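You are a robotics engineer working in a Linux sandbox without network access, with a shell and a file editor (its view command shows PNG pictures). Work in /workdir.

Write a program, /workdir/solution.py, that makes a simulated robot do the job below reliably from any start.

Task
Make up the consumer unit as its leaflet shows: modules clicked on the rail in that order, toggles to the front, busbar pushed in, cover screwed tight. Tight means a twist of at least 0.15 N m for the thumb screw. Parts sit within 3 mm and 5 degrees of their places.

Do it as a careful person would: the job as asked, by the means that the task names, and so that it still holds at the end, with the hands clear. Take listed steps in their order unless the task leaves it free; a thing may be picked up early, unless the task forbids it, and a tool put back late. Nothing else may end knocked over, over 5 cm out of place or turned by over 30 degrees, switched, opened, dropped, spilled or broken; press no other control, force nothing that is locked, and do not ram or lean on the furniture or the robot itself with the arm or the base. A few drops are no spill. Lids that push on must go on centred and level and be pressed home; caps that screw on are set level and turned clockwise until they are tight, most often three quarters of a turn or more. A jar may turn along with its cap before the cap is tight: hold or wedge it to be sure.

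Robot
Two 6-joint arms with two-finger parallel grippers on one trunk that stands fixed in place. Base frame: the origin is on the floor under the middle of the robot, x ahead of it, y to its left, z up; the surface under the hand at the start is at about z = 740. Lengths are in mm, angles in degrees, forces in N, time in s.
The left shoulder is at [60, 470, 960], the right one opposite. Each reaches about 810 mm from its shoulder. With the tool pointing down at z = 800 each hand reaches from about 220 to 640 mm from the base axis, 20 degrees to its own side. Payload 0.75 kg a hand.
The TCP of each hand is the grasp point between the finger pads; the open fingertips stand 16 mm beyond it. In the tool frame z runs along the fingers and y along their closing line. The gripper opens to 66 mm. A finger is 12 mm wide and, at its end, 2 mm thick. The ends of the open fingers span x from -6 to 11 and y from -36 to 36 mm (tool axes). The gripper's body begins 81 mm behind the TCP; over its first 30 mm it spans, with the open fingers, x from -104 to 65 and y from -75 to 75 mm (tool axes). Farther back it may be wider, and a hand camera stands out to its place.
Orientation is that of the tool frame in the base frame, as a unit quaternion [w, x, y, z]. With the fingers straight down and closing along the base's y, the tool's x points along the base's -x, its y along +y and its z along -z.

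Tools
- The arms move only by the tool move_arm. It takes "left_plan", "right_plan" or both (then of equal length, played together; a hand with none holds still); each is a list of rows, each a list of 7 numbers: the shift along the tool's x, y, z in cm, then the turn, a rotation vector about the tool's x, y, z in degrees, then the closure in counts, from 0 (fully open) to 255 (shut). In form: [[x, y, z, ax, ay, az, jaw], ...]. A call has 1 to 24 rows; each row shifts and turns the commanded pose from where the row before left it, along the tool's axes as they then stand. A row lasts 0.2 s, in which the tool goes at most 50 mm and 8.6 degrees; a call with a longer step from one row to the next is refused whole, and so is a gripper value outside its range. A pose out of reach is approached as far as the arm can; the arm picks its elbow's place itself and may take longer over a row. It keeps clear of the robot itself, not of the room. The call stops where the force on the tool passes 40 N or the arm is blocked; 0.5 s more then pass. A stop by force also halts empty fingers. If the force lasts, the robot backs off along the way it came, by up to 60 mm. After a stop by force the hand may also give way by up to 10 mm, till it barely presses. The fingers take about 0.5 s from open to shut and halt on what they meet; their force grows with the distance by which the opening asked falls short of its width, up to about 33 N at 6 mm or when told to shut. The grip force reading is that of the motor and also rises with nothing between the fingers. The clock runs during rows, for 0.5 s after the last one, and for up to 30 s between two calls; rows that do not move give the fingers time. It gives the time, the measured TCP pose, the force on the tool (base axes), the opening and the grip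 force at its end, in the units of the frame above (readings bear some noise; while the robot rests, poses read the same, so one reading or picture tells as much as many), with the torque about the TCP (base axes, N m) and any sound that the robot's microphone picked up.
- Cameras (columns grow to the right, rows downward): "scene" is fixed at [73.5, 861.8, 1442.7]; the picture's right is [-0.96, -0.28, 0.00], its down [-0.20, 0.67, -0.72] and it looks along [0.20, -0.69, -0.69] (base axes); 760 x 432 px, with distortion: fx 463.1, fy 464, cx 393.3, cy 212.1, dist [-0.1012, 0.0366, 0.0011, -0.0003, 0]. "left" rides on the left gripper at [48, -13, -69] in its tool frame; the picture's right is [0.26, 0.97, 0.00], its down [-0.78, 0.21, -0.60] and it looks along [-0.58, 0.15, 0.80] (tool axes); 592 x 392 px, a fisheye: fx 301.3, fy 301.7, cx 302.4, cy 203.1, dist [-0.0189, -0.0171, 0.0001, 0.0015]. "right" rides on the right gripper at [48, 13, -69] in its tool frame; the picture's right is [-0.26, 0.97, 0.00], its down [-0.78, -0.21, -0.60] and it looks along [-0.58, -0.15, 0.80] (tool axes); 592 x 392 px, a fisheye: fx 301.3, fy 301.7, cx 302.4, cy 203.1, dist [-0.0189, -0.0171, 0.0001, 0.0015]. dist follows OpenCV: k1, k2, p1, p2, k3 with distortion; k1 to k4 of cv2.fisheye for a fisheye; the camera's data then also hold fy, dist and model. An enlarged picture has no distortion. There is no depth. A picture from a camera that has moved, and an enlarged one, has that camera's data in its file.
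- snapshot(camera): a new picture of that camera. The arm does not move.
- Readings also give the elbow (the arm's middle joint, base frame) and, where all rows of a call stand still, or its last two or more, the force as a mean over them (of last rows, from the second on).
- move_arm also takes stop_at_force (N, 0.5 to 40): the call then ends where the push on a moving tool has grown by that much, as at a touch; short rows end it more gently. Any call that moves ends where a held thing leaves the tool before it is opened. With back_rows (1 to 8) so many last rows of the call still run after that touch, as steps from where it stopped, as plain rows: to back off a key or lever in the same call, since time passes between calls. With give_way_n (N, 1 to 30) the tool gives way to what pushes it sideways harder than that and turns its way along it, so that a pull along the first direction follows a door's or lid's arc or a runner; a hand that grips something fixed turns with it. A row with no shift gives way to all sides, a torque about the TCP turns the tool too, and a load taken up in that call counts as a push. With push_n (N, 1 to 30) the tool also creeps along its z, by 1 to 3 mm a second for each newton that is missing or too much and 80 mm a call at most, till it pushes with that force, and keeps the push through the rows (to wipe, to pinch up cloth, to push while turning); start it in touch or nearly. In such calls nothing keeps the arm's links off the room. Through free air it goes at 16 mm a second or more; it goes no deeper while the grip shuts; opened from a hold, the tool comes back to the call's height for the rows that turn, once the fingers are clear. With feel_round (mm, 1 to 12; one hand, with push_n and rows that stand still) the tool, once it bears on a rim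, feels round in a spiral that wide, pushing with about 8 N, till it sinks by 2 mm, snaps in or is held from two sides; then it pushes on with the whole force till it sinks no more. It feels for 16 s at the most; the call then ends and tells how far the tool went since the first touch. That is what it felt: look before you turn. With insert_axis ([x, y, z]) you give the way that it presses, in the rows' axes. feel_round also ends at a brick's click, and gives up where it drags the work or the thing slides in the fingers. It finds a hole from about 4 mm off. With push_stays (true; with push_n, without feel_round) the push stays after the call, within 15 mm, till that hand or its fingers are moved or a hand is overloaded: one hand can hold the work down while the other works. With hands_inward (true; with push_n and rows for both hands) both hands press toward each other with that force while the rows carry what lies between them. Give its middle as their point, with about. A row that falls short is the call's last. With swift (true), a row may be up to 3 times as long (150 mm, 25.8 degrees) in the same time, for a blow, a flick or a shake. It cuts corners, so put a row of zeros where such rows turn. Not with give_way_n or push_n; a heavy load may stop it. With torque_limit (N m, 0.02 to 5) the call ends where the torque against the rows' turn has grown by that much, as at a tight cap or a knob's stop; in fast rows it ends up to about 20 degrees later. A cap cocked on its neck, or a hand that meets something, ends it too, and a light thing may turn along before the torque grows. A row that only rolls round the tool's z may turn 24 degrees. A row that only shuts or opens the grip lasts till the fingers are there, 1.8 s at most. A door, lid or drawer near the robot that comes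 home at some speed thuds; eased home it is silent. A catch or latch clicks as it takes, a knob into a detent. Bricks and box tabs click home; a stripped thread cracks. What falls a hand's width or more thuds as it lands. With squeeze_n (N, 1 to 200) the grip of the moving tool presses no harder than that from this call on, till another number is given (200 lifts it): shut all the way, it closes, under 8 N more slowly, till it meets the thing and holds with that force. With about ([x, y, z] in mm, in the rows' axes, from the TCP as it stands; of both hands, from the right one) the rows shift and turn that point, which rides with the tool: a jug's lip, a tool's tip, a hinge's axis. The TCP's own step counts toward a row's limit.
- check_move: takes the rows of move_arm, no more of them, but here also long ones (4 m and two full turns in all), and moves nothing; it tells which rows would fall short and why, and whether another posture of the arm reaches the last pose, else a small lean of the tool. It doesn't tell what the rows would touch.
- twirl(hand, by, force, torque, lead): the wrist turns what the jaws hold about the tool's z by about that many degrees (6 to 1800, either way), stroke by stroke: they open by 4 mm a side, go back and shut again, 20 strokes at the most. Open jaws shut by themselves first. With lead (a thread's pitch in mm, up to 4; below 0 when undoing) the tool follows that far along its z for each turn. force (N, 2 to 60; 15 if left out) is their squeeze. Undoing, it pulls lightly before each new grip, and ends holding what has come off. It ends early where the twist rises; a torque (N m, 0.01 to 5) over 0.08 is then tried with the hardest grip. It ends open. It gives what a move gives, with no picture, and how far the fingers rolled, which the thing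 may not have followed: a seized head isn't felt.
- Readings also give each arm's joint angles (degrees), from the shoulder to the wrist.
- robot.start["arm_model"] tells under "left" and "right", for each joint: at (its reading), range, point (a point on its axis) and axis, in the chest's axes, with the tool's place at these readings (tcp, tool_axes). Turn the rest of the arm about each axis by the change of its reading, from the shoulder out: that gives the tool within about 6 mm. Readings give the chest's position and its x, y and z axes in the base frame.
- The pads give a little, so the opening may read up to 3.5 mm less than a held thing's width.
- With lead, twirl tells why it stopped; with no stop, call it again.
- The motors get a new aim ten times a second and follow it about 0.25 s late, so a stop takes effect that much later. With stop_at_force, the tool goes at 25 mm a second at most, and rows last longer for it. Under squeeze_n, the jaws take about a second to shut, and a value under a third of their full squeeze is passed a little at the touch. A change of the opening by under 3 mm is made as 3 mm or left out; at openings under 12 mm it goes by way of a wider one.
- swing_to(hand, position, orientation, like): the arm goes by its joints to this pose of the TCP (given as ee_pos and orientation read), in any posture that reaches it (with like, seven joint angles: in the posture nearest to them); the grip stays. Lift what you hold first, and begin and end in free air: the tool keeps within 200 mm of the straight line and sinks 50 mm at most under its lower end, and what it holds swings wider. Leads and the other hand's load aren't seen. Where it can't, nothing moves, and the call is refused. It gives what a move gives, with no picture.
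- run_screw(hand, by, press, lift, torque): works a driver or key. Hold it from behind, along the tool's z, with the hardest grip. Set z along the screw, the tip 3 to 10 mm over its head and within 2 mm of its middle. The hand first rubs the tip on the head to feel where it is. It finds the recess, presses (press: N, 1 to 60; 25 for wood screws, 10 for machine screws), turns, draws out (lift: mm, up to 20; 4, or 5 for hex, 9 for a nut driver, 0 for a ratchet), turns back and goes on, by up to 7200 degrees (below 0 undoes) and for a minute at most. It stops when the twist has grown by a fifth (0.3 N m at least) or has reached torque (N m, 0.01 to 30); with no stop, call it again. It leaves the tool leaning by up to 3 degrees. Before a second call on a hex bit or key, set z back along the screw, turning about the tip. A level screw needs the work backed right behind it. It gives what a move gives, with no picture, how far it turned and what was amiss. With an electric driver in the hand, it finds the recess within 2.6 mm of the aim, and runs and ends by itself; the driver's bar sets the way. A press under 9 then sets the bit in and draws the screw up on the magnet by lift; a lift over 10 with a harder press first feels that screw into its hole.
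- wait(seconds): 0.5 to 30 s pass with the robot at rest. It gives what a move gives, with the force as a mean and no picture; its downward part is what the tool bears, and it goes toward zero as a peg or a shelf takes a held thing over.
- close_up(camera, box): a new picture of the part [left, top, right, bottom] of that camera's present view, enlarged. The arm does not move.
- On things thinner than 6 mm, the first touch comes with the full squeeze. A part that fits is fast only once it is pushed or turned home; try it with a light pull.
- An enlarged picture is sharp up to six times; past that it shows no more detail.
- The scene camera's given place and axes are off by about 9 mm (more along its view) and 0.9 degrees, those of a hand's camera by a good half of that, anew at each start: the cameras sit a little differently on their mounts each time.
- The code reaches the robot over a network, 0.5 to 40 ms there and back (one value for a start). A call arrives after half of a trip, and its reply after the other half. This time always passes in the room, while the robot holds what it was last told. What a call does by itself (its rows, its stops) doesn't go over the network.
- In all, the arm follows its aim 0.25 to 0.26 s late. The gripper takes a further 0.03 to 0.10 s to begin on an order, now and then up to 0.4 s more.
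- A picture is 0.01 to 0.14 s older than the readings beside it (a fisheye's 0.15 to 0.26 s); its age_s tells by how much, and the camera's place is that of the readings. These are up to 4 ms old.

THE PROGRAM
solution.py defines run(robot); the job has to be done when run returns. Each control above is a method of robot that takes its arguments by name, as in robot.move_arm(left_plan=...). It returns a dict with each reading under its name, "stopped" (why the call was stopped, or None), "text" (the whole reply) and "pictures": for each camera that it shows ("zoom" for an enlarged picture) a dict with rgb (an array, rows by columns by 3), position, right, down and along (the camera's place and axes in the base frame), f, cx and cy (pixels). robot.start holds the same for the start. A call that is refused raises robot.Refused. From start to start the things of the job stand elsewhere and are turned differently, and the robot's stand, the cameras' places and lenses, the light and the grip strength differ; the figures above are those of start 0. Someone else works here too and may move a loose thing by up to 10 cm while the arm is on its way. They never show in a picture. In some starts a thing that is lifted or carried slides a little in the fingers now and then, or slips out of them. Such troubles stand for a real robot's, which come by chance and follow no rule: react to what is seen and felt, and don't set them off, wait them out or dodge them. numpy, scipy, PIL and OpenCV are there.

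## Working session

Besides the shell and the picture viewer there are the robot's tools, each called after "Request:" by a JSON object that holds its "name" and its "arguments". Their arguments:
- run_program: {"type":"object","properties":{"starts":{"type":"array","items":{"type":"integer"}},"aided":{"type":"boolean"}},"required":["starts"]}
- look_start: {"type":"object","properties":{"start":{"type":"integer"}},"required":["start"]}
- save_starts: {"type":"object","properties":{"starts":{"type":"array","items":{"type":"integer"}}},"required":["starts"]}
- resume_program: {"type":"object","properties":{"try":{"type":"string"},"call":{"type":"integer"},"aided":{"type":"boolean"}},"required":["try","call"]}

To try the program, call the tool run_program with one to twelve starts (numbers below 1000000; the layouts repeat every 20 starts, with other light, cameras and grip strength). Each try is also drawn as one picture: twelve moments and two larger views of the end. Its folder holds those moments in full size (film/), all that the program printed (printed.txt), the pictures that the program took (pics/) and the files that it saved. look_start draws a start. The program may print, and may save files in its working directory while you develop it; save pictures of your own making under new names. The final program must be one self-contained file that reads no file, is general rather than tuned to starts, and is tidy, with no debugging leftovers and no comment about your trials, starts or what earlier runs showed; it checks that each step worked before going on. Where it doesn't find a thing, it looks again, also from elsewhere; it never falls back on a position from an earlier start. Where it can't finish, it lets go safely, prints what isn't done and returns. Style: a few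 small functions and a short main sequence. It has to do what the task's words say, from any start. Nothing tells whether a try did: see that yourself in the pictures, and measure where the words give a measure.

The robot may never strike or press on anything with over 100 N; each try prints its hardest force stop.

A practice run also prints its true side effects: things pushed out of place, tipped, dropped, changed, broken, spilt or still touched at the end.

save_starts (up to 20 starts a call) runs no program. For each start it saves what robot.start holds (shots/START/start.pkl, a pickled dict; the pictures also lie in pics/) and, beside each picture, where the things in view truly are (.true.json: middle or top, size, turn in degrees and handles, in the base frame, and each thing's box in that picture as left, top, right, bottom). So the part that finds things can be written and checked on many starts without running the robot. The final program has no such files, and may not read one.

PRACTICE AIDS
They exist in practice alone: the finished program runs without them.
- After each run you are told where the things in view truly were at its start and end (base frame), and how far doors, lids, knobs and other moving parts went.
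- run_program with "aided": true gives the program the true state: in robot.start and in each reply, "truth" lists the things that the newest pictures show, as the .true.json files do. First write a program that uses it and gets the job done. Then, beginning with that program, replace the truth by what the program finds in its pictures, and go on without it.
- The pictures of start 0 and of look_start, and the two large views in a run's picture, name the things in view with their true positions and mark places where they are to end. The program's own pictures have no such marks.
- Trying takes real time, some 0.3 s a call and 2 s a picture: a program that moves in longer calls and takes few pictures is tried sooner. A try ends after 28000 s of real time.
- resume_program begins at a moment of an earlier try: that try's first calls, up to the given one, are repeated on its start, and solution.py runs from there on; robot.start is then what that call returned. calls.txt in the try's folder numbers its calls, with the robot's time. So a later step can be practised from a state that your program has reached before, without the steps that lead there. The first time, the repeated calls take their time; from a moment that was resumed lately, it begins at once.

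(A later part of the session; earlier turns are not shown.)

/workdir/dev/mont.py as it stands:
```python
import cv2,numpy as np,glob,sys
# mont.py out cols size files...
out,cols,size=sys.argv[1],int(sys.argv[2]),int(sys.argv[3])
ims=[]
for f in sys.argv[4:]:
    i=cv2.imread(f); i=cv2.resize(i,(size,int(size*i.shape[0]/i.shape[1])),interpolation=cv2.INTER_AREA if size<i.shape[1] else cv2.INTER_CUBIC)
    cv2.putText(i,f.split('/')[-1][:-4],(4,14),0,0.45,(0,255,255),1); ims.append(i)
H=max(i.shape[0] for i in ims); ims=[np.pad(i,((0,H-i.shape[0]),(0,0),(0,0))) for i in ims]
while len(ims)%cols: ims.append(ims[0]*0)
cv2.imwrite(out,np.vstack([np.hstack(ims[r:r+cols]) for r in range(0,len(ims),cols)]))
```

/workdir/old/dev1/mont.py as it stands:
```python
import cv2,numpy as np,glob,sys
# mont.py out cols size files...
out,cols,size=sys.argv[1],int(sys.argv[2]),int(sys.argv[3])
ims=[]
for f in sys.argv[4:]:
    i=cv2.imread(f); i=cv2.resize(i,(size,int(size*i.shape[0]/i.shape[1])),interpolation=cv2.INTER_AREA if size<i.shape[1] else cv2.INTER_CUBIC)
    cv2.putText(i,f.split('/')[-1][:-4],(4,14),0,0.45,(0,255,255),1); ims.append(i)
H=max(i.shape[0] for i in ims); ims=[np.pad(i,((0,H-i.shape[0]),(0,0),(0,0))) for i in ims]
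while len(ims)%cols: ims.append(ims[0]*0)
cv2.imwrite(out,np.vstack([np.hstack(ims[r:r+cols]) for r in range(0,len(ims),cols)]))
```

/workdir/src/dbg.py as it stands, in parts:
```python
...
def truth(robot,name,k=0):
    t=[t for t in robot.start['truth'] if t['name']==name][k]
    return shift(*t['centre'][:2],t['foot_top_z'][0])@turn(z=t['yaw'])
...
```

View /workdir/tmp/m.jpg

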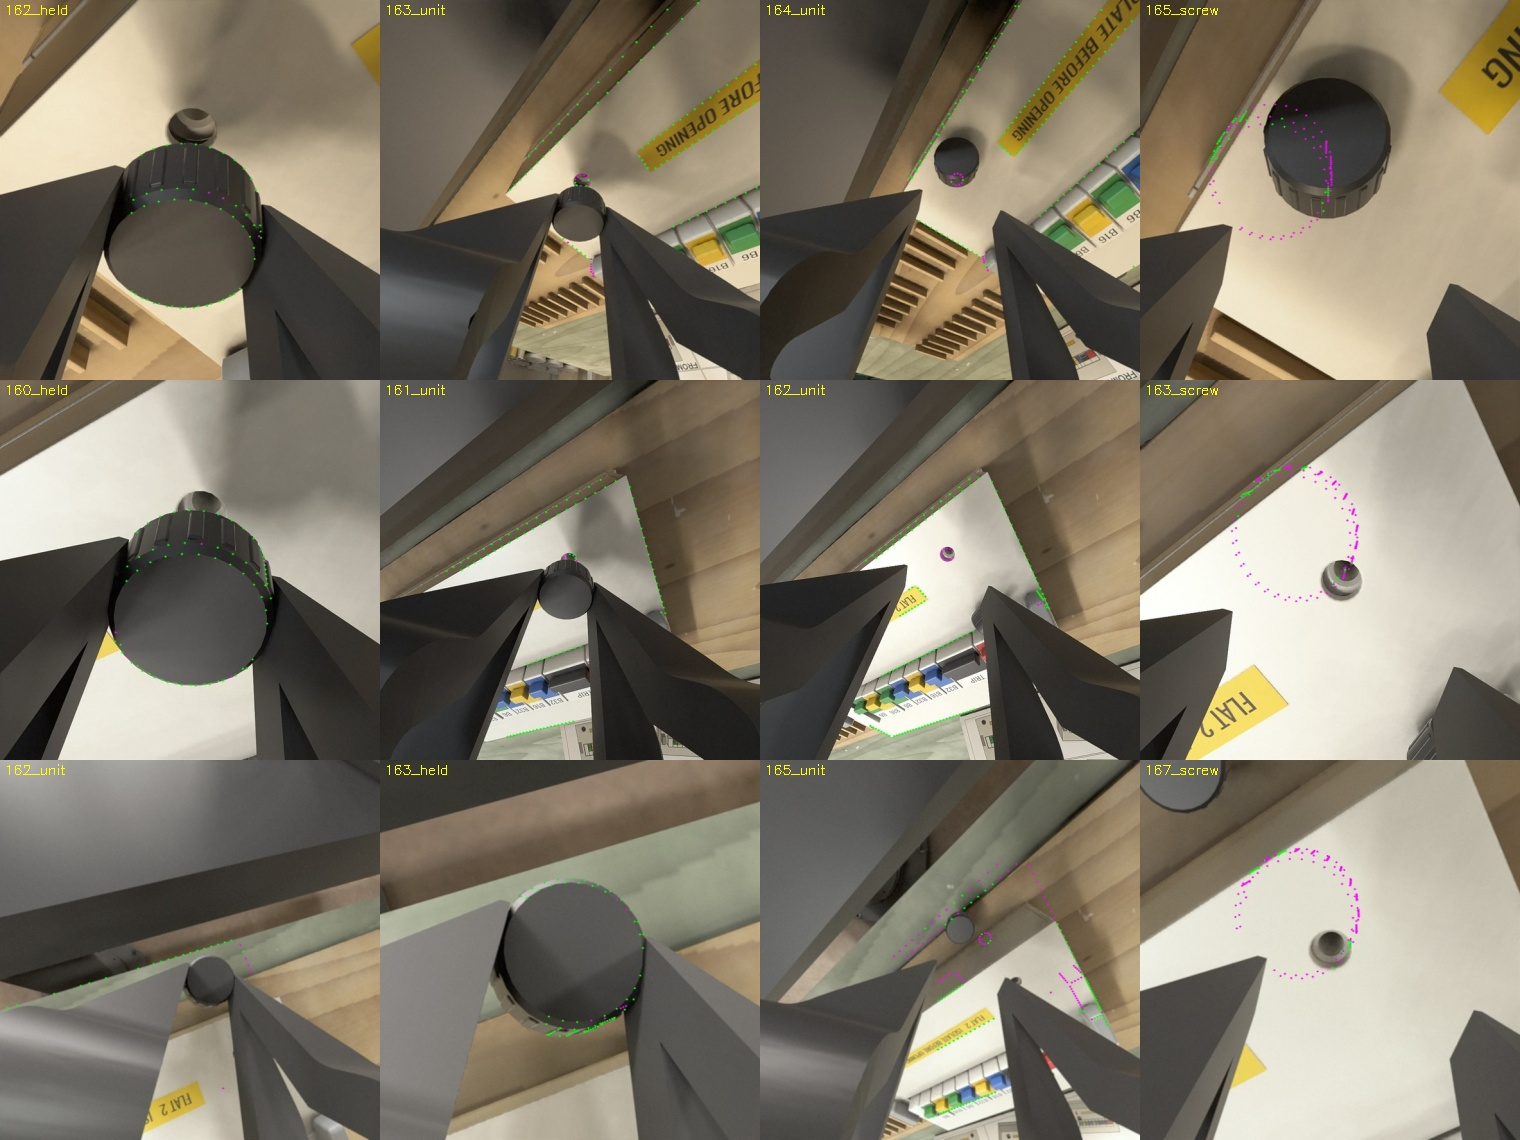

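```bash
cd /workdir/runs; sed -n '/^ cover /,$p' 037_start34/dev.log | sed -n 81,125p | cut -c1-150; echo; grep -E "^(STEP|TROUBLE|TAKE|ROOM| put down|found)" 037_start34/dev.log | sed -n 14,75p | cut -c1-170
```

```text
STEP 14 stand the left screw
TAKE screw left [484.11  14.51 759.68  57.87  73.37  81.74] tool z [-0.07 -0.49 -0.87] (13.5, 26, 9, False) t 1460.9
  refind screw 0.70 [-0.13 -0.32  1.64  1.23 -0.37 -1.04] 150
  settled [0.17 0.24 1.12 0.26 0.03 0.04]
TROUBLE the fingers missed the screw part 1477.6
TAKE screw left [483.98  14.19 761.32  59.74  71.76  81.02] tool z [-0.07 -0.47 -0.88] (13.5, 26, 9, False) t 1482.8
  refind screw 0.75 [-0.14 -2.51  0.86  0.62  0.27  6.94] 151
  settled [ 0.99 -0.53  0.89 -0.16 -0.25  0.25]
  held screw 0.54 [ 2.29 -0.17 -9.73 -0.58  2.04  0.35] w 10.6 152
  grip vs plan [-8.89 -0.73 -0.34  0.35  0.58  1.86]
 put down [-314.67  137.     12.2     0.28   90.    179.65] 13.387061053452957
 bear 3 [0 0 0] [0.   3.65 7.55 1.21 0.04 0.27] [-8.4, -1.1, 18.8] snap 1514.8
TAKE screw left [ 509.75  491.75  767.92   65.25   73.54 -175.7 ] tool z [-0.03  0.71 -0.71] (22.6, 36, 3.0, True) t 1519.0
  refind screw 0.81 [ 2.95 -1.36 -6.66  1.11 -4.52  0.45] 153
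  settled [ 0.74  0.38 -0.84 -0.02  0.06 -0.08]
  held screw 0.81 [-1.31  0.54  1.94 -0.91 -0.37 -1.45] w 21.4 154
  grip vs plan [-0.26  0.31  2.3  -1.67  0.47 -0.39]
  held screw 0.78 [ 0.15  0.34  0.3  -0.26  0.56 -0.67] w 21.4 155
  refind unit 0.68 [-33.31  -1.83  -0.47  -0.    -0.71  -1.27] 156
 off [-1.73 34.88 43.39 -0.29  1.67  1.66]
  held screw 0.84 [ 0.07  0.13  0.08 -0.23  0.3  -0.09] w 21.4 157
  refind unit 0.87 [-10.06 -10.61  -0.23  -0.01  -0.02   0.  ] 158
 off [-11.63   8.62  19.99  -0.62   0.61  -0.34]
  held screw 0.84 [ 0.01  0.19  0.15 -0.09  0.16 -0.45] w 21.4 159
  refind unit 0.74 [-2.65 -1.55 -0.19 -0.02 -0.03 -0.01] 160
 off [-2.41  3.35 16.27 -0.16  0.26 -0.04]
 settled [ 0.21 -0.14 10.28 -0.09 -0.04  0.19]
 bear 2 [0. 0. 0.] [ 0.56  0.76  2.65 -0.13 -0.44 -0.2 ] [2.6, -1.0, 5.1] snap 1557.1
 press 8 [ 0.91  1.85  1.67  0.2  -0.61 -0.28] [-2.8, 3.5, 7.5] snap
 bear 0 [ 0.8   1.72 10.81] [ 1.05  2.29 10.8  -0.14 -0.21 -0.3 ] [0.2, -0.6, -7.1] snap 1561.5
  held screw 0.85 [-0.    0.07  0.14 -0.06  0.11 -0.14] w 21.4 161
  refind unit 0.79 [-1.07 -1.01 -0.37 -0.01 -0.    0.08] 162
 off [-1.02  3.67 17.06  0.29  0.09  0.05]
 settled [-0.05  0.12 10.68  0.05  0.05 -0.1 ]
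 bear 2 [0. 0. 0.] [ 1.    1.14  2.39  0.25 -0.17 -0.11] [-0.3, 0.0, 10.4] snap 1570.0
 press 8 [ 1.47  1.61  1.86  0.33 -0.46 -0.25] [-3.9, 2.0, 12.1] snap
 bear 0 [ 1.46  1.6  10.88] [ 1.2   1.41  8.16 -0.16  0.13 -0.18] [-2.0, 1.4, -8.4] snap 1574.5
  held screw 0.85 [ 0.02 -0.01 -0.01 -0.06  0.    0.1 ] w 21.4 163
  refind unit 0.72 [-0.23 -0.6   0.3   0.01  0.02 -0.12] 164
 off [ 1.79  3.04 17.13  0.03  0.13  0.2 ]
 settled [ 1.11  0.96 11.03  0.24 -0.11  0.  ]
 bear 2 [1.2 1.2 0. ] [ 1.55  1.29  2.46 -0.01 -0.2  -0.24] [-9.3, 8.5, 13.0] snap 1582.2
 press 8 [ 1.69  1.9   1.43  0.11 -0.43 -0.47] [-3.3, 2.5, 11.6] snapsnap
 bear 0 [ 1.63  1.97 10.43] [ 0.44  0.75  7.09 -0.26  0.24 -0.21] [-0.5, -0.5, -8.5] snapsnap 1586.9
CHECKPOINT 15 call 847

found screw 0.72 0.73 [ 471.24 -117.59  759.68  -89.32  -12.21  -75.78]
found red 0.8 0.80 [458.76 -19.96 748.18  -0.     0.   -88.64]
STEP 1 click the red module on
TAKE red left [458.76 -19.96 748.18  -0.     0.   -88.64] tool z [ 0.01 -0.37 -0.93] (44.8, 62, 1, False) t 86.6
 put down [-300.   107.     0.7   -0.    -0.   -90. ] 10.264068524592261
TAKE red left [ 473.94  476.07  748.18   -0.      0.   -178.68] tool z [-0. -0. -1.] (44.8, 62, 0, True) t 145.7
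STEP 2 click the black module on
TAKE black left [331.41 -69.9  748.18  -0.    -0.   -88.31] tool z [ 0.01 -0.37 -0.93] (44.8, 62, 1, False) t 186.7
 put down [-300.   107.     0.7   -0.    -0.   -90. ] 10.273267311935195
TAKE black left [ 473.51  475.25  748.18   -0.      0.   -178.32] tool z [-0. -0. -1.] (44.8, 62, 0, True) t 216.0
TROUBLE the left arm was stopped: stopped in row 9 (left hand): the held thing left the tool; the commanded pose is now the measured one 227.8
found unit 0.8 0.86 [348.88 168.83 748.18  -0.    -0.   -88.46]
found cover 0.8 0.89 [351.69 453.23 748.18   0.    -0.   -88.27]
found black 0.8 0.86 [ 471.99  474.47  748.18   -0.      0.   -177.74]
found green 0.8 0.90 [ 332.92 -128.69  748.18   -0.     -0.    -88.42]
found green 0.8 0.87 [467.33 -73.97 748.18  -0.     0.   -88.07]
found blue 0.8 0.87 [ 469.23 -124.59  748.18   -0.     -0.    -88.23]
found blue 0.8 0.86 [ 335.69 -178.32  748.18   -0.     -0.    -88.14]
found yellow 0.8 0.83 [ 472.54 -220.2   748.18   -0.     -0.    -88.08]
found blank 0.8 0.88 [ 471.68 -174.74  748.18   -0.     -0.    -87.42]
found busbar 0.8 0.95 [492.47 202.49 748.18  -0.     0.   -88.92]
found screw 0.8 0.82 [495.72  97.92 750.18   0.     0.    22.29]
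found yellow 0.72 0.74 [329.56  -9.66 748.18  -0.    -0.   -88.25]
found screw 0.72 0.74 [488.98  17.6  759.68 124.39 -13.41  -3.93]
TAKE black left [ 471.99  474.47  748.18   -0.      0.   -177.74] tool z [-0. -0. -1.] (44.8, 62, 0, True) t 253.4
STEP 3 click the blue module on
TAKE blue right [ 469.23 -124.59  748.18   -0.     -0.    -88.23] tool z [ 0. -0. -1.] (44.8, 62, 0, True) t 314.1
 put down [ 220.  -123.     0.7   -0.    -0.   -90. ] 10.538652868928112
TAKE blue left [ 266.06  -53.68  748.18    0.     -0.   -177.49] tool z [-0. -0. -1.] (44.8, 62, 0, True) t 351.5
STEP 4 click the yellow module on
TAKE yellow right [ 472.54 -220.2   748.18   -0.     -0.    -88.08] tool z [ 0. -0. -1.] (44.8, 62, 0, True) t 396.0
 put down [ 220.  -123.     0.7   -0.    -0.   -90. ] 10.55132698089094
TAKE yellow left [ 266.33  -54.36  748.18    0.     -0.   -177.56] tool z [-0. -0. -1.] (44.8, 62, 0, True) t 431.2
STEP 5 click the blue module on
TAKE blue right [ 335.69 -178.32  748.18   -0.     -0.    -88.14] tool z [ 0. -0. -1.] (44.8, 62, 0, True) t 476.0
TROUBLE the right arm was stopped: stopped in row 5 (right hand): the held thing left the tool; the commanded pose is now the measured one 499.3
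found unit 0.8 0.86 [350.86 170.43 748.18   0.    -0.   -87.19]
found cover 0.8 0.92 [350.66 454.02 748.18   0.     0.   -88.45]
found green 0.8 0.89 [ 334.07 -129.75  748.18   -0.     -0.    -88.2 ]
found blue 0.8 0.85 [ 331.58 -180.9   748.18    0.     -0.    -88.3 ]
found green 0.8 0.84 [467.38 -75.02 748.18  -0.    -0.   -87.97]
found yellow 0.8 0.84 [330.45  -9.57 748.18  -0.    -0.   -88.29]
found blank 0.8 0.83 [ 471.12 -173.91  748.18   -0.     -0.    -87.48]
found busbar 0.8 0.82 [493.03 202.92 748.18  -0.    -0.   -88.59]
found screw 0.8 0.85 [496.86  97.32 750.18   0.     0.    21.9 ]
found screw 0.72 0.72 [ 490.07   17.21  759.68 -119.95   25.87  -16.96]
TAKE blue right [ 331.58 -180.9   748.18    0.     -0.    -88.3 ] tool z [ 0.  0. -1.] (44.8, 62, 0.0, False) t 526.8
 put down [ 220.  -123.     0.7   -0.     0.    90. ] 10.632433941582832
TAKE blue left [266.38 -54.43 748.18   0.    -0.     2.4 ] tool z [-0. -0. -1.] (44.8, 62, 0, True) t 576.1
STEP 6 click the green module on
TAKE green right [467.38 -75.02 748.18  -0.    -0.   -87.97] tool z [ 0. -0. -1.] (44.8, 62, 0, True) t 631.8
 put down [ 220.  -123.     0.7   -0.    -0.   -90. ] 10.559381675784719
TAKE green left [ 266.35  -53.45  748.18    0.     -0.   -177.48] tool z [ 0. -0. -1.] (44.8, 62, 0, True) t 667.1
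STEP 7 click the yellow module on
TAKE yellow left [330.45  -9.57 748.18  -0.    -0.   -88.29] tool z [ 0. -0. -1.] (44.8, 62, 0, True) t 712.8
STEP 8 click the green module on
TAKE green right [ 334.07 -129.75  748.18   -0.     -0.    -88.2 ] tool z [ 0. -0. -1.] (44.8, 62, 0, True) t 752.2
 put down [ 220.  -123.     0.7   -0.    -0.   -90. ] 10.553227136003668
TAKE green left [ 266.04  -54.98  748.18    0.     -0.   -177.63] tool z [ 0.  0. -1.] (44.8, 62, 0, True) t 789.0
STEP 9 click the blank module on
TAKE blank right [ 471.12 -173.91  748.18   -0.     -0.    -87.48] tool z [ 0. -0. -1.] (44.8, 62, 0, True) t 832.8
 put down [ 220.  -123.     0.7   -0.    -0.   -90. ] 10.558889436664668
```

```bash
cd /workdir/runs; echo 29; grep -E "^(STEP|TROUBLE|TAKE|ROOM| put down)" 037_start29/dev.log | sed -n '/STEP 12/,$p' | cut -c1-190;  echo 23; grep -E "^(STEP|TROUBLE|TAKE|ROOM| put down)" 037_start23/dev.log | sed -n '/STEP 12/,$p' | cut -c1-190; echo 30;  grep -E "^(STEP|TROUBLE|TAKE|ROOM| put down|CAP)" 037_start30/dev.log | cut -c1-170
```

```text
29
STEP 12 stand the right screw
TAKE screw left [534.07 126.45 752.18   0.    -0.   149.41] tool z [ 0.22 -0.13 -0.97] (22.6, 36, 1.0, True) t 1012.6
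TROUBLE the screw did not catch in its post 1109.8
TROUBLE the screw did not catch in its post 1201.8
TROUBLE the screw did not catch in its post 1289.8
TROUBLE the screw did not catch in its post 1379.3
TROUBLE the screw did not catch in its post 1470.8
TROUBLE a place is out of the left arm's reach 1521.7
TROUBLE the unit part is not where it was 1529.0
 put down [ 400.   -33.     2.7    0.     0.  -150. ] 60.00961895447941
23
STEP 12 stand the right screw
TAKE screw left [461.73 194.   751.69   0.    -0.   154.2 ] tool z [ 0.  0. -1.] (22.6, 36, 0.0, True) t 664.1
TROUBLE the screw did not catch in its post 756.3
TROUBLE the screw did not catch in its post 834.5
STEP 13 start the right screw
STEP 14 stand the left screw
TAKE screw left [459.98 247.66 751.69   0.     0.    -5.15] tool z [-0.  0. -1.] (22.6, 36, 0.0, True) t 928.2
TROUBLE the screw did not catch in its post 1019.9
TROUBLE the screw did not catch in its post 1102.4
TROUBLE the screw did not catch in its post 1178.6
TROUBLE the screw did not catch in its post 1258.4
TROUBLE the screw did not catch in its post 1339.7
TROUBLE the screw did not catch in its post 1423.8
TROUBLE the left arm was stopped: stopped in row 8 (left hand): the force on the tool passed its limit at 40 N (the readings are from after the stop); the commanded pose is now the measured 
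 put down [320.    7.    2.7   0.   -0.   30. ] 60.005374907280036
30
STEP 0 find the parts
STEP 1 click the red module on
TAKE red left [431.87 -53.38 748.4   -0.    -0.   -89.72] tool z [ 0.   -0.37 -0.93] (44.8, 62, 1, False) t 73.7
 put down [-260.   107.     0.7   -0.    -0.   -90. ] 11.80897454181266
TAKE red left [463.82 396.41 748.4   -0.     0.   179.95] tool z [ 0. -0. -1.] (44.8, 62, 0, True) t 128.2
TROUBLE the left arm was stopped: stopped in row 6 (left hand): the held thing left the tool; the commanded pose is now the measured one 138.7
TAKE red left [ 460.19  396.54  748.4     0.     -0.   -179.99] tool z [ 0.  0. -1.] (44.8, 62, 0, True) t 164.7
TROUBLE the left arm was stopped: stopped in row 5 (left hand): the held thing left the tool; the commanded pose is now the measured one 205.7
TAKE red left [ 456.38  397.78  748.4    -0.      0.   -179.64] tool z [-0. -0. -1.] (44.8, 62, 0, True) t 232.9
STEP 2 click the black module on
ROOM blue right [ 293.18 -210.76  748.4    -0.      0.    -90.23] tool z [-0. -0. -1.] (44.8, 62, 0, True)
 put down [ 180.  -123.     0.7   -0.    -0.   -90. ] 11.782195011234318
TAKE black right [ 241.14 -272.59  766.1   108.05   32.13   33.72] tool z [-0.37  0.   -0.93] (44.8, 62, 2, False) t 332.9
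 put down [520.   -59.     8.7  -89.46 -11.6  -75.23] 41.68960116835888
TAKE black right [ 293.87 -384.52  757.1  -117.76   17.37  -17.38] tool z [-0.74 -0.01 -0.67] (44.8, 62, 1.5, False) t 357.6
 put down [180.    7.    0.7  -0.   -0.  -90. ] 24.644645150213275
TAKE black left [361.63 -45.61 748.4    0.    -0.   179.77] tool z [ 0.37 -0.   -0.93] (44.8, 62, 1, False) t 384.9
 put down [-180.   127.     0.7   -0.    -0.   -90. ] 10.522788862100033
TAKE black left [483.43 318.42 748.4   -0.    -0.   179.93] tool z [ 0.  0. -1.] (44.8, 62, 0, True) t 417.3
STEP 3 click the blue module on
TAKE blue right [ 426.8  -161.26  748.4     0.      0.    -89.97] tool z [-0.  0. -1.] (44.8, 62, 0.0, False) t 451.4
 put down [200.    7.    0.7  -0.    0.   90. ] 22.691122355568822
TAKE blue left [365.35 -61.93 756.75   0.    -0.     0.12] tool z [ 0.37  0.   -0.93] (44.8, 62, 1, False) t 486.7
 put down [-340.   107.     0.7   -0.    -0.   -90. ] 10.289048048703481
TAKE blue left [462.07 478.47 748.4   -0.     0.   179.43] tool z [-0.  0. -1.] (44.8, 62, 0, True) t 526.5
STEP 4 click the yellow module on
TAKE yellow right [ 427.47 -255.68  748.4     0.      0.    -90.03] tool z [ 0.    0.82 -0.57] (44.8, 62, 2, False) t 566.9
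 put down [380.  -13.    0.7   0.    0.   30. ] 28.493805656016058
TAKE yellow right [ 344.83 -242.87  748.4     0.      0.    -60.67] tool z [-0.4   0.71 -0.57] (44.8, 62, 2, False) t 605.6
 put down [380.  -13.    0.7   0.    0.   30. ] 28.494888391691834
TAKE yellow right [ 343.54 -242.38  748.4     0.      0.    -60.47] tool z [-0.4   0.71 -0.57] (44.8, 62, 2, False) t 628.2
 put down [380.  -13.    0.7   0.    0.   30. ] 28.496015897954226
TAKE yellow right [ 343.73 -241.6   748.4     0.      0.    -60.57] tool z [-0.4   0.71 -0.57] (44.8, 62, 2, False) t 650.7
 put down [380.  -13.    0.7   0.    0.   30. ] 28.494985558869242
TAKE yellow right [ 342.07 -242.21  748.4     0.      0.    -60.21] tool z [-0.41  0.71 -0.57] (44.8, 62, 2, False) t 674.4
 put down [380.  -13.    0.7   0.    0.   30. ] 28.495249760731305
TAKE yellow right [ 342.56 -241.96  748.4     0.      0.    -60.05] tool z [-0.41  0.71 -0.57] (44.8, 62, 2, False) t 698.4
 put down [380.  -13.    0.7   0.    0.   30. ] 28.49456167277988
TAKE yellow right [ 342.93 -242.94  748.4     0.      0.    -60.39] tool z [-0.4   0.71 -0.57] (44.8, 62, 2, False) t 722.4
 put down [380.  -13.    0.7   0.    0.   30. ] 28.49389119591939
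TAKE yellow right [ 342.81 -241.93  748.4     0.      0.    -60.45] tool z [-0.4   0.71 -0.57] (44.8, 62, 2, False) t 744.8
 put down [380.  -13.    0.7   0.    0.   30. ] 28.4947907079825
TROUBLE the yellow part could not be brought into the left hand 767.7
TAKE yellow right [ 343.   -242.22  748.4     0.      0.    -60.34] tool z [-0.41  0.71 -0.57] (44.8, 62, 2, False) t 772.0
 put down [380.  -13.    0.7   0.    0.   30. ] 28.494072911635985
TAKE yellow right [ 343.2  -242.06  748.4     0.      0.    -59.99] tool z [-0.41  0.71 -0.57] (44.8, 62, 2, False) t 794.7
 put down [380.  -13.    0.7   0.    0.   30. ] 28.493300422612236
TAKE yellow right [ 342.42 -242.19  748.4     0.      0.    -60.2 ] tool z [-0.41  0.71 -0.57] (44.8, 62, 2, False) t 817.0
 put down [380.  -13.    0.7   0.    0.   30. ] 28.494465064003478
TAKE yellow right [ 345.01 -240.81  748.4     0.      0.    -60.81] tool z [-0.4   0.72 -0.57] (44.8, 62, 2, False) t 839.3
 put down [380.  -13.    0.7   0.    0.   30. ] 28.495829760158337
TAKE yellow right [ 344.52 -242.57  748.4     0.      0.    -60.37] tool z [-0.4   0.71 -0.57] (44.8, 62, 2, False) t 862.3
 put down [380.  -13.    0.7   0.    0.   30. ] 28.493938529481245
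TAKE yellow right [ 343.59 -243.33  748.4     0.      0.    -60.47] tool z [-0.4   0.71 -0.57] (44.8, 62, 2, False) t 885.6
 put down [380.  -13.    0.7   0.    0.   30. ] 28.49498752599556
TAKE yellow right [ 344.02 -242.17  748.4     0.      0.    -60.56] tool z [-0.4   0.71 -0.57] (44.8, 62, 2, False) t 909.1
 put down [380.  -13.    0.7   0.    0.   30. ] 28.494137113053224
TAKE yellow right [ 339.69 -242.28  748.4     0.      0.    -59.77] tool z [-0.41  0.71 -0.57] (44.8, 62, 2, False) t 931.6
 put down [380.  -13.    0.7   0.    0.   30. ] 28.494440920510556
TROUBLE the yellow part could not be brought into the left hand 954.6
TAKE yellow right [ 346.76 -244.26  748.4     0.      0.    -60.4 ] tool z [-0.4   0.71 -0.57] (44.8, 62, 2, False) t 983.6
 put down [380.  -13.    0.7   0.    0.   30. ] 28.49302698124392
TAKE yellow right [ 343.54 -242.19  748.4     0.      0.    -60.39] tool z [-0.4   0.71 -0.57] (44.8, 62, 2, False) t 1035.3
 put down [ -0.  107.    0.7  -0.    0.  -60. ] 12.16709909300807
TROUBLE a place is out of the right arm's reach 1058.2
 put down [340.    7.    0.7  -0.    0.   90. ] 0.3573507443028626
TAKE yellow right [ 363.44 -203.09  748.4    -0.      0.     -0.19] tool z [-0.  0. -1.] (44.8, 62, 0.0, False) t 1078.8
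 put down [200.    7.    0.7  -0.    0.   90. ] 22.68821066700328
TAKE yellow left [363.08 -62.87 748.4    0.    -0.    -0.1 ] tool z [ 0.37 -0.   -0.93] (44.8, 62, 1, False) t 1111.1
 put down [-340.   107.     0.7   -0.    -0.   -90. ] 10.290261120775323
TAKE yellow left [461.61 475.77 748.4   -0.     0.   179.44] tool z [-0. -0. -1.] (44.8, 62, 0, True) t 1153.6
STEP 5 click the blue module on
TAKE blue left [ 229.93  -43.12  748.4     0.     -0.   -178.96] tool z [-0. -0. -1.] (44.8, 62, 0, True) t 1192.4
STEP 6 click the green module on
TAKE green right [ 430.76 -112.08  748.4    -0.     -0.    -90.04] tool z [ 0. -0. -1.] (44.8, 62, 0, True) t 1234.5
 put down [ 200.  -123.     0.7   -0.    -0.   -90. ] 10.57321245693185
TAKE green left [ 232.22  -62.83  748.4     0.     -0.   -179.93] tool z [-0. -0. -1.] (44.8, 62, 0, True) t 1269.6
STEP 7 click the yellow module on
TAKE yellow left [295.4  -41.84 748.4   -0.    -0.   -90.23] tool z [ 0. -0. -1.] (44.8, 62, 0, True) t 1315.5
STEP 8 click the green module on
TAKE green right [ 296.39 -162.48  748.4    -0.      0.    -89.94] tool z [-0. -0. -1.] (44.8, 62, 0, True) t 1356.5
 put down [ 200.  -123.     0.7   -0.    -0.   -90. ] 10.575769405287106
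TAKE green left [ 231.51  -65.27  748.4     0.     -0.   -179.87] tool z [ 0. -0. -1.] (44.8, 62, 0, True) t 1392.8
STEP 9 click the blank module on
TAKE blank right [ 431.51 -212.69  748.4    -0.      0.    -90.12] tool z [-0. -0. -1.] (44.8, 62, 0, True) t 1440.5
 put down [ 200.  -123.     0.7   -0.    -0.   -90. ] 10.579604734397117
TAKE blank left [232.73 -63.91 748.4    0.    -0.   179.51] tool z [-0. -0. -1.] (44.8, 62, 0, True) t 1475.2
STEP 10 push the busbar in
TAKE busbar left [472.88 188.28 748.4    0.    -0.   -67.71] tool z [ 0.  0. -1.] (13.5, 42, 0.0, True) t 1522.8
TAKE busbar left [271.69 118.54 777.82   0.57  -0.7  -90.18] tool z [ 0.01  0.01 -1.  ] (13.5, 19, 3.0, True) t 1574.4
TROUBLE the fingers missed the busbar part 1591.3
TROUBLE the busbar part is not where it was 1601.2
TAKE busbar left [259.84 116.89 779.18  -4.65  -0.72 -66.72] tool z [ 0.01 -0.08 -1.  ] (13.5, 42, 0.0, True) t 1635.4
STEP 11 put the cover on
TAKE cover left [339.32 420.45 748.4    0.    -0.   -90.47] tool z [ 0.  0. -1.] (11.5, 30, 0, True) t 1750.1
CAP put the cover on
```

```bash
cd /workdir/runs; for s in 30 33 34; do echo == $s; sed -n '/^STEP 10/,/^STEP 11/p' 037_start$s/dev.log | grep -v -E "refind unit|found (unit|cover|screw)" | sed 's/popsnap//; s/snap//' | cut -c1-165; done
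```

```text
== 30
STEP 10 push the busbar in
TAKE busbar left [472.88 188.28 748.4    0.    -0.   -67.71] tool z [ 0.  0. -1.] (13.5, 42, 0.0, True) t 1522.8
  refind busbar 0.92 [-1.14  0.78  1.24  0.14  0.19  0.04] 135
  settled [-0.77  0.54  0.43  0.13  0.01 -0.11]
  held busbar 0.91 [-0.62 -0.1   0.49  1.29 -0.96  0.16] w 12.7 136
  grip vs plan [-0.17 -0.42  2.    1.29  0.93  0.16]
  held busbar 0.91 [-0.02 -0.16 -0.41 -0.18 -0.49  0.19] w 12.7 137
 off [ 2.35  0.56 74.74  1.18 -1.11 -0.1 ]
  held busbar 0.95 [ 0.13  0.03 -0.14 -0.07 -0.13 -0.01] w 12.7 139
 off [-0.7  -0.17 34.75  0.07 -0.02  0.53]
  held busbar 0.94 [-0.01  0.04  0.14 -0.07  0.59 -0.18] w 12.7 141
 off [ 0.11  0.56 12.43  0.03  0.56  0.36]
 bear 2 [0 0 0] [ 0.19 -0.82  0.57  0.1   0.15 -0.17] [-4.9, 10.2, 6.5]  1563.4
  held busbar 0.92 [-0.09  0.03  0.15 -0.07  0.35 -0.08] w 12.7 143
 off [ 1.2  -1.42  1.28  0.05  0.35 -0.18]
  refind busbar 0.93 [-0.44  0.34 -2.06  0.3  -0.62  0.26] 146
 bar [  2.19 -20.71   0.79   0.57   0.32  -0.08] tip [ 20.93 -67.85  73.9 ] [2.3, -3.6, 4.8]
TAKE busbar left [271.69 118.54 777.82   0.57  -0.7  -90.18] tool z [ 0.01  0.01 -1.  ] (13.5, 19, 3.0, True) t 1574.4
  refind busbar 0.95 [-0.42  0.44 -0.82  0.   -0.22  0.03] 147
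  settled [-1.26 -0.45 -0.12 -0.11  0.33 -0.04]
TROUBLE the fingers missed the busbar part 1591.3
  refind busbar 0.43 [14.37 -4.61  0.09 -0.3   0.02 -2.03] 149
TROUBLE the busbar part is not where it was 1601.2
found busbar 0.8 0.91 [259.84 116.89 779.18  -4.65  -0.72 -66.72]
TAKE busbar left [259.84 116.89 779.18  -4.65  -0.72 -66.72] tool z [ 0.01 -0.08 -1.  ] (13.5, 42, 0.0, True) t 1635.4
  refind busbar 0.95 [-0.39  0.1  -1.3   0.99  0.64  0.35] 150
  settled [-0.07  0.53 -0.77  0.22  0.02 -0.21]
  held busbar 0.91 [ 0.91 -0.02  0.64  1.13 -0.72 -0.13] w 12.7 151
  grip vs plan [ 1.82 -0.42  0.7   1.13  0.76 -0.13]
  held busbar 0.93 [-0.07 -0.12 -0.46  0.19  0.01  0.05] w 12.7 152
 off [ 1.36  0.76 73.14  0.16  0.04  0.18]
  held busbar 0.94 [ 0.11 -0.06  0.2  -0.04 -0.2   0.15] w 12.7 154
 off [ 1.86  1.93 36.07  0.36 -0.57 -0.04]
  held busbar 0.91 [ 0.05  0.11  0.31 -0.19  0.95 -0.22] w 12.7 156
 off [ 0.28  0.57 12.55  0.25  0.89  0.4 ]
 bear 2 [0 0 0] [-1.23 -0.46  0.59 -0.11  0.14 -0.  ] [0.6, 1.0, 5.9]  1699.8
  held busbar 0.92 [-0.02 -0.07  0.11 -0.09 -0.    0.14] w 12.7 158
 off [-1.7  -1.34  0.8  -0.07  0.21 -0.44]
 bear 2 [0 0 0] [ 0.55  0.6   0.44  0.02 -0.1   0.1 ] [1.3, 0.2, 7.9]  1710.5
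  held busbar 0.90 [-0.14 -0.01  0.27  0.05 -0.06  0.09] w 12.7 160
 off [ 0.2   0.    0.46  0.05 -0.24  0.09]
  refind busbar 0.94 [-0.53  0.85 -1.4   0.43 -1.07  0.17] 163
 bar [  0.08 -19.1    0.57   0.62   0.08  -0.14] tip [ 19.41 -65.05  74.64] [1.5, -3.7, 4.9]
  refind busbar 0.93 [ 1.    0.18  1.31 -0.23 -1.   -2.5 ] 165
 bar [ 0.26 -2.7   0.35  0.96 -0.08 -2.42] tip [ 19.65 -43.93  36.12] [-11.5, 12.5, 3.1]
  refind busbar 0.91 [-0.85 -0.48  0.68 -0.07  0.6  -1.25] 167
 bar [ 0.14 -2.84  0.66 -0.62 -0.06 -1.33] tip [ 19.43 -42.34  36.54] [-15.4, 9.0, 2.1]
  refind busbar 0.94 [-0.94  0.36  0.96 -0.55  0.72 -0.69] 169
 bar [ 0.13 -1.86  1.05 -0.75 -0.55 -0.65] tip [ 19.36 -41.35  36.56] [-20.6, 7.4, 2.0]
  refind busbar 0.93 [-0.95 -0.43  1.13 -0.31  0.88 -0.64] 171
 bar [ 0.34 -1.87  1.   -0.86 -0.33 -0.68] tip [ 19.36 -41.24  36.5 ] [-25.3, 5.6, 4.1]
CHECKPOINT 11 call 932
STEP 11 put the cover on
== 33
STEP 10 push the busbar in
TAKE busbar left [454.1  297.43 749.37  -0.    -0.   -91.39] tool z [ 0. -0. -1.] (13.5, 42, 0.0, True) t 677.9
  refind busbar 0.90 [-0.12  0.21  0.75  0.01 -0.24  0.16] 85
  settled [ 0.07 -0.41 -1.68  0.02 -0.17 -0.04]
  held busbar 0.88 [-0.66 -0.21 -0.66  1.48  0.2  -0.02] w 12.9 86
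  grip vs plan [-0.12 -0.32 -1.84  1.48 -0.27 -0.02]
  held busbar 0.90 [-0.16  0.1   0.57  0.18 -0.5  -0.05] w 12.9 87
 off [-1.17  2.16 75.65  0.4  -0.72 -0.15]
  held busbar 0.91 [ 0.15 -0.07 -0.68  0.18  0.33 -0.03] w 12.9 89
 off [ 0.68  0.66 36.82  0.48  0.01  0.02]
  held busbar 0.92 [ 0.04 -0.08 -0.03 -0.23  0.16  0.1 ] w 12.9 91
 off [ 0.74  0.14 11.63  0.42  0.24 -0.03]
 bear 2 [0 0 0] [-0.5   0.21  1.73  0.09 -0.25 -0.06] [3.7, -2.3, 6.1]  717.8
  held busbar 0.91 [-0.01  0.05  0.06  0.03 -0.19 -0.03] w 12.9 93
 off [-1.57  0.42  1.84 -0.05 -0.23 -0.05]
 bear 2 [0 0 0] [-0.74 -1.36  0.95 -0.08  0.12 -0.16] [-0.1, -1.2, 13.9]  729.3
  held busbar 0.90 [-0.    0.03 -0.07 -0.2   0.    0.04] w 12.9 95
 off [-1.82 -1.62  0.87  0.08  0.17 -0.2 ]
 bear 2 [0 0 0] [ 1.55  1.42  1.9   0.09 -0.44  0.41] [2.9, -1.6, 5.7]  738.4
  held busbar 0.91 [ 0.01 -0.01  0.05  0.07  0.04  0.02] w 12.9 97
 off [ 0.44  1.72  1.85 -0.06 -0.29  0.48]
  refind busbar 0.91 [-0.29  2.91 -2.01  0.7  -1.1   0.1 ] 100
 bar [ -0.72 -17.62   0.87   0.82   0.11   0.69] tip [ 20.72 -64.27  74.65] [2.0, -2.2, 7.8]
  refind busbar 0.92 [ 0.4  -3.66 -2.08 -1.12  2.13 -0.25] 102
 bar [ 3.25 -1.67 -2.63 -2.36 -1.15 -0.22] tip [ 20.05 -41.21  36.66] [-14.6, 9.4, 3.1]
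  refind busbar 0.76 [12.98 -0.18 -0.08 -0.07  4.2   0.09] 104
 bar [ 2.25 11.39 -0.01 -4.08 -0.11  0.06] tip [ 12.86 -40.69  36.67] [-5.6, -8.4, -7.3]
TROUBLE the busbar did not go in 777.8
TROUBLE no way to grip the busbar part was found 782.2
found busbar 0.72 0.90 [278.56 255.71 781.35   0.19 -21.28 -91.39]
TROUBLE no way to grip the busbar part was found 810.7
TROUBLE no way to grip the busbar part was found 845.1
found busbar 0.8 0.91 [275.88 254.93 780.06   0.31  -4.95 -91.59]
  refind busbar 0.86 [0.24 0.55 0.12 0.96 1.31 0.66] 106
 bar [0.39 0.62 0.43 3.25 1.26 0.08] tip [ 24.04 -68.45  72.33] [0.7, -1.9, 6.9]
  refind busbar 0.93 [-0.87  0.86  0.33 -0.02  0.15 -0.12] 108
 bar [ 0.45 -0.27  0.52 -0.34 -0.14 -0.12] tip [ 19.04 -40.85  34.95] [-14.3, 7.8, 4.8]
  refind busbar 0.94 [ 0.49  0.14  0.41 -0.05  0.05 -0.04] 110
 bar [ 0.47 -0.24  0.52 -0.01 -0.09 -0.06] tip [ 19.86 -40.75  34.8 ] [-5.4, -11.2, -7.0]
CHECKPOINT 11 call 479
STEP 11 put the cover on
== 34
STEP 10 push the busbar in
TAKE busbar left [493.03 202.92 748.18  -0.    -0.   -88.59] tool z [ 0. -0. -1.] (13.5, 42, 0.0, True) t 920.3
  refind busbar 0.94 [-1.34  0.   -0.72  0.3   0.48  0.17] 91
  settled [-0.69 -0.18  0.18  0.26  0.12  0.17]
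TROUBLE the left arm was stopped: stopped in row 8 (left hand): the held thing left the tool; the commanded pose is now the measured one 938.4
found busbar 0.8 0.93 [497.07 183.77 748.82  -0.02  -5.81 -92.38]
TAKE busbar left [497.07 183.77 748.82  -0.02  -5.81 -92.38] tool z [ 0.1  -0.   -0.99] (13.5, 42, 0.0, True) t 967.2
  refind busbar 0.89 [-2.05  0.24 -1.19  0.27  5.23  0.21] 92
  settled [-0.2  -0.01 -0.14  0.13  0.22 -0.03]
TROUBLE the fingers missed the busbar part 1011.3
found busbar 0.8 0.86 [493.8  201.93 748.18  -0.     0.   -90.55]
TAKE busbar left [493.8  201.93 748.18  -0.     0.   -90.55] tool z [-0. -0. -1.] (13.5, 42, 0.0, True) t 1040.0
  refind busbar 0.80 [ 1.01 -0.51 -0.39 -0.2  -0.3   0.44] 93
TROUBLE the left arm was stopped: stopped in row 2 (left hand): the force on the tool passed its limit at 40 N (the readings are from after the stop); the commanded 
TAKE busbar left [494.81 201.42 747.79  -0.2   -0.3  -90.11] tool z [ 0.01 -0.   -1.  ] (13.5, 42, 0.0, True) t 1092.2
  refind busbar 0.51 [-12.68  -5.75   0.36  -0.04   0.1    0.93] 94
TROUBLE the busbar part is not where it was 1094.1
found busbar 0.8 0.95 [481.64 250.73 748.18  -0.    -0.   -89.17]
TAKE busbar left [481.64 250.73 748.18  -0.    -0.   -89.17] tool z [ 0. -0. -1.] (13.5, 42, 0.0, True) t 1125.3
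  refind busbar 0.93 [-0.78 -0.25 -0.07  0.29  0.22  0.17] 95
  settled [-0.79 -0.09  0.41 -0.02  0.22 -0.1 ]
  held busbar 0.88 [-0.63  0.05 -0.22  0.66 -1.33  0.27] w 12.9 96
  grip vs plan [-0.24 -0.26  0.11  0.66  1.48  0.27]
  held busbar 0.89 [ 0.05  0.07  0.84 -0.    0.75 -0.12] w 12.9 97
 off [-1.21 -0.64 72.35  0.19  1.   -0.18]
  held busbar 0.90 [-0.01 -0.05 -0.79  0.11 -1.16  0.17] w 12.9 99
 off [ 0.61  0.25 35.19 -0.25 -1.14 -0.02]
  held busbar 0.88 [ 0.14 -0.12 -0.63 -0.51  0.34 -0.12] w 12.9 101
 off [-0.03 -1.04 14.06  0.6   0.1  -0.06]
 bear 2 [0 0 0] [ 1.57  0.95  1.22  0.17 -0.21  0.03] [0.3, -0.2, 8.5]  1177.2
  held busbar 0.86 [-0.31 -0.26 -0.84 -0.22  0.26 -0.01] w 12.9 103
 off [1.38 1.63 2.57 0.53 0.17 0.16]
  refind busbar 0.87 [ 0.82  0.89 -3.02  0.61 -0.67  0.13] 106
 bar [  1.73 -16.31   1.06   1.3    0.19   0.14] tip [ 20.41 -67.01  73.94] [0.9, -1.9, 5.8]
  refind busbar 0.69 [ 1.53 -2.59 -0.81  0.79 -0.35 -0.42] 108
 bar [ 4.55 -0.69 -1.82  0.16  0.87 -0.27] tip [ 20.   -40.92  34.51] [-10.1, 9.0, 2.5]
  refind busbar 0.68 [ 0.78 -1.97 -2.28  1.96  1.3  -0.42] 110
 bar [ 6.4  -1.1  -2.34 -1.37  1.88 -0.51] tip [ 13.13 -40.83  36.48] [-3.0, -12.2, -6.1]
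CHECKPOINT 11 call 598
STEP 11 put the cover on
```

```bash
cd /workdir/runs; cat > ../tmp/tr.py <<'E'
import sys,json
# usage: tr.py run_start name from to   (overlay numbers)
d,name,a,b=sys.argv[1],sys.argv[2],int(sys.argv[3]),int(sys.argv[4]); last=None
for l in open(f'/workdir/runs/{d}/truth.log'):
    n,kk,tr=json.loads(l)
    if a<=kk+1<=b:
        o=[(t['name'][-8:],t['centre'],t['yaw'],t['tilt']) for t in tr if any(x in t['name'] for x in name.split(','))]
        if o!=last: print(n,kk+1,*o)
        last=o
E
python3 ../tmp/tr.py 037_start33 'busbar,consumer unit$' 98 112 | cut -c1-200;  python3 ../tmp/tr.py 037_start34 'busbar' 91 112; python3 ../tmp/tr.py 037_start30 'busbar' 144 172; python3 ../tmp/tr.py 037_start34 'r unit' 104 112 | cut -c1-70;  python3 ../tmp/tr.py 037_start30 'r unit' 160 172| cut -c1-70; python3 ../tmp/tr.py 037_start33 'r unit' 98 112| cut -c1-70; python3 ../dev/mont.py ../tmp/m.jpg 4 380 037_start33/ov/{100,102,104,106}_* 037_start34/ov/{092,093,108,110}_* 037_start30/ov/{146,147,149,171}_*
```

```text
411 99 ('b busbar', [257.0, 254.0, 786.0], -91.0, 0)
416 101 ('b busbar', [274.0, 253.0, 787.0], -92.0, 0)
429 105 ('b busbar', [275.0, 253.0, 786.0], -92.0, 0)
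476 91 ('b busbar', [505.0, 199.0, 756.0], -89.0, 0)
487 92 ('b busbar', [507.0, 179.0, 756.0], -93.0, 0)
515 93 ('b busbar', [506.0, 179.0, 756.0], -91.0, 0)
545 94 ('b busbar', [494.0, 246.0, 756.0], -90.0, 0)
575 96 ('b busbar', [495.0, 246.0, 857.0], -89.0, 1)
577 97 ('b busbar', [308.0, 149.0, 859.0], -89.0, 2)
579 99 ('b busbar', [309.0, 147.0, 821.0], -89.0, 1)
581 101 ('b busbar', [308.0, 148.0, 799.0], -89.0, 2)
585 103 ('b busbar', [311.0, 147.0, 787.0], -88.0, 1)
590 105 ('b busbar', [312.0, 146.0, 786.0], -88.0, 0)
595 107 ('b busbar', [328.0, 147.0, 786.0], -89.0, 0)
601 111 ('b busbar', [329.0, 147.0, 786.0], -89.0, 0)
850 145 ('b busbar', [285.0, 121.0, 786.0], -90.0, 0)
865 148 ('b busbar', [271.0, 122.0, 785.0], -66.0, 4)
896 151 ('b busbar', [270.0, 124.0, 861.0], -66.0, 4)
898 152 ('b busbar', [288.0, 122.0, 858.0], -90.0, 1)
900 154 ('b busbar', [289.0, 121.0, 821.0], -90.0, 1)
902 156 ('b busbar', [288.0, 123.0, 798.0], -90.0, 1)
907 158 ('b busbar', [286.0, 125.0, 787.0], -91.0, 1)
915 160 ('b busbar', [287.0, 123.0, 787.0], -90.0, 1)
920 162 ('b busbar', [287.0, 123.0, 786.0], -90.0, 0)
925 164 ('b busbar', [304.0, 123.0, 787.0], -93.0, 1)
927 166 ('b busbar', [304.0, 123.0, 788.0], -91.0, 6)
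929 168 ('b busbar', [305.0, 122.0, 788.0], -91.0, 5)
931 170 ('b busbar', [306.0, 122.0, 788.0], -91.0, 5)
935 172 ('b busbar', [306.0, 122.0, 786.0], -91.0, 0)
590 105 ('mer unit', [356.0, 167.0, 779.0], -89.0, 0) ('it board', [38
601 111 ('mer unit', [356.0, 167.0, 779.0], -89.0, 0)
915 160 ('mer unit', [334.0, 141.0, 779.0], -90.0, 0) ('it board', [36
931 170 ('mer unit', [335.0, 141.0, 779.0], -90.0, 0) ('it board', [36
935 172 ('mer unit', [335.0, 141.0, 779.0], -90.0, 0)
411 99 ('mer unit', [303.0, 270.0, 779.0], -92.0, 0) ('it board', [333
433 105 ('mer unit', [303.0, 270.0, 779.0], -92.0, 0) (' leaflet', [62
435 105 ('mer unit', [303.0, 270.0, 779.0], -92.0, 0) ('it board', [33
437 105 ('mer unit', [303.0, 270.0, 779.0], -92.0, 0) ('it board', [33
444 105 ('mer unit', [303.0, 270.0, 779.0], -92.0, 0) ('it board', [33
454 105 ('mer unit', [303.0, 270.0, 779.0], -92.0, 0) ('it board', [33
458 105 ('mer unit', [303.0, 270.0, 779.0], -92.0, 0) ('it board', [33
461 105 ('mer unit', [303.0, 270.0, 779.0], -92.0, 0) ('it board', [33
463 105 ('mer unit', [303.0, 270.0, 779.0], -92.0, 0) ('it board', [33
465 105 ('mer unit', [303.0, 270.0, 779.0], -92.0, 0) (' leaflet', [62
467 105 ('mer unit', [303.0, 270.0, 779.0], -92.0, 0) ('it board', [33
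478 109 ('mer unit', [304.0, 270.0, 779.0], -92.0, 0) ('it board', [33
482 111 ('mer unit', [304.0, 270.0, 779.0], -92.0, 0)
```

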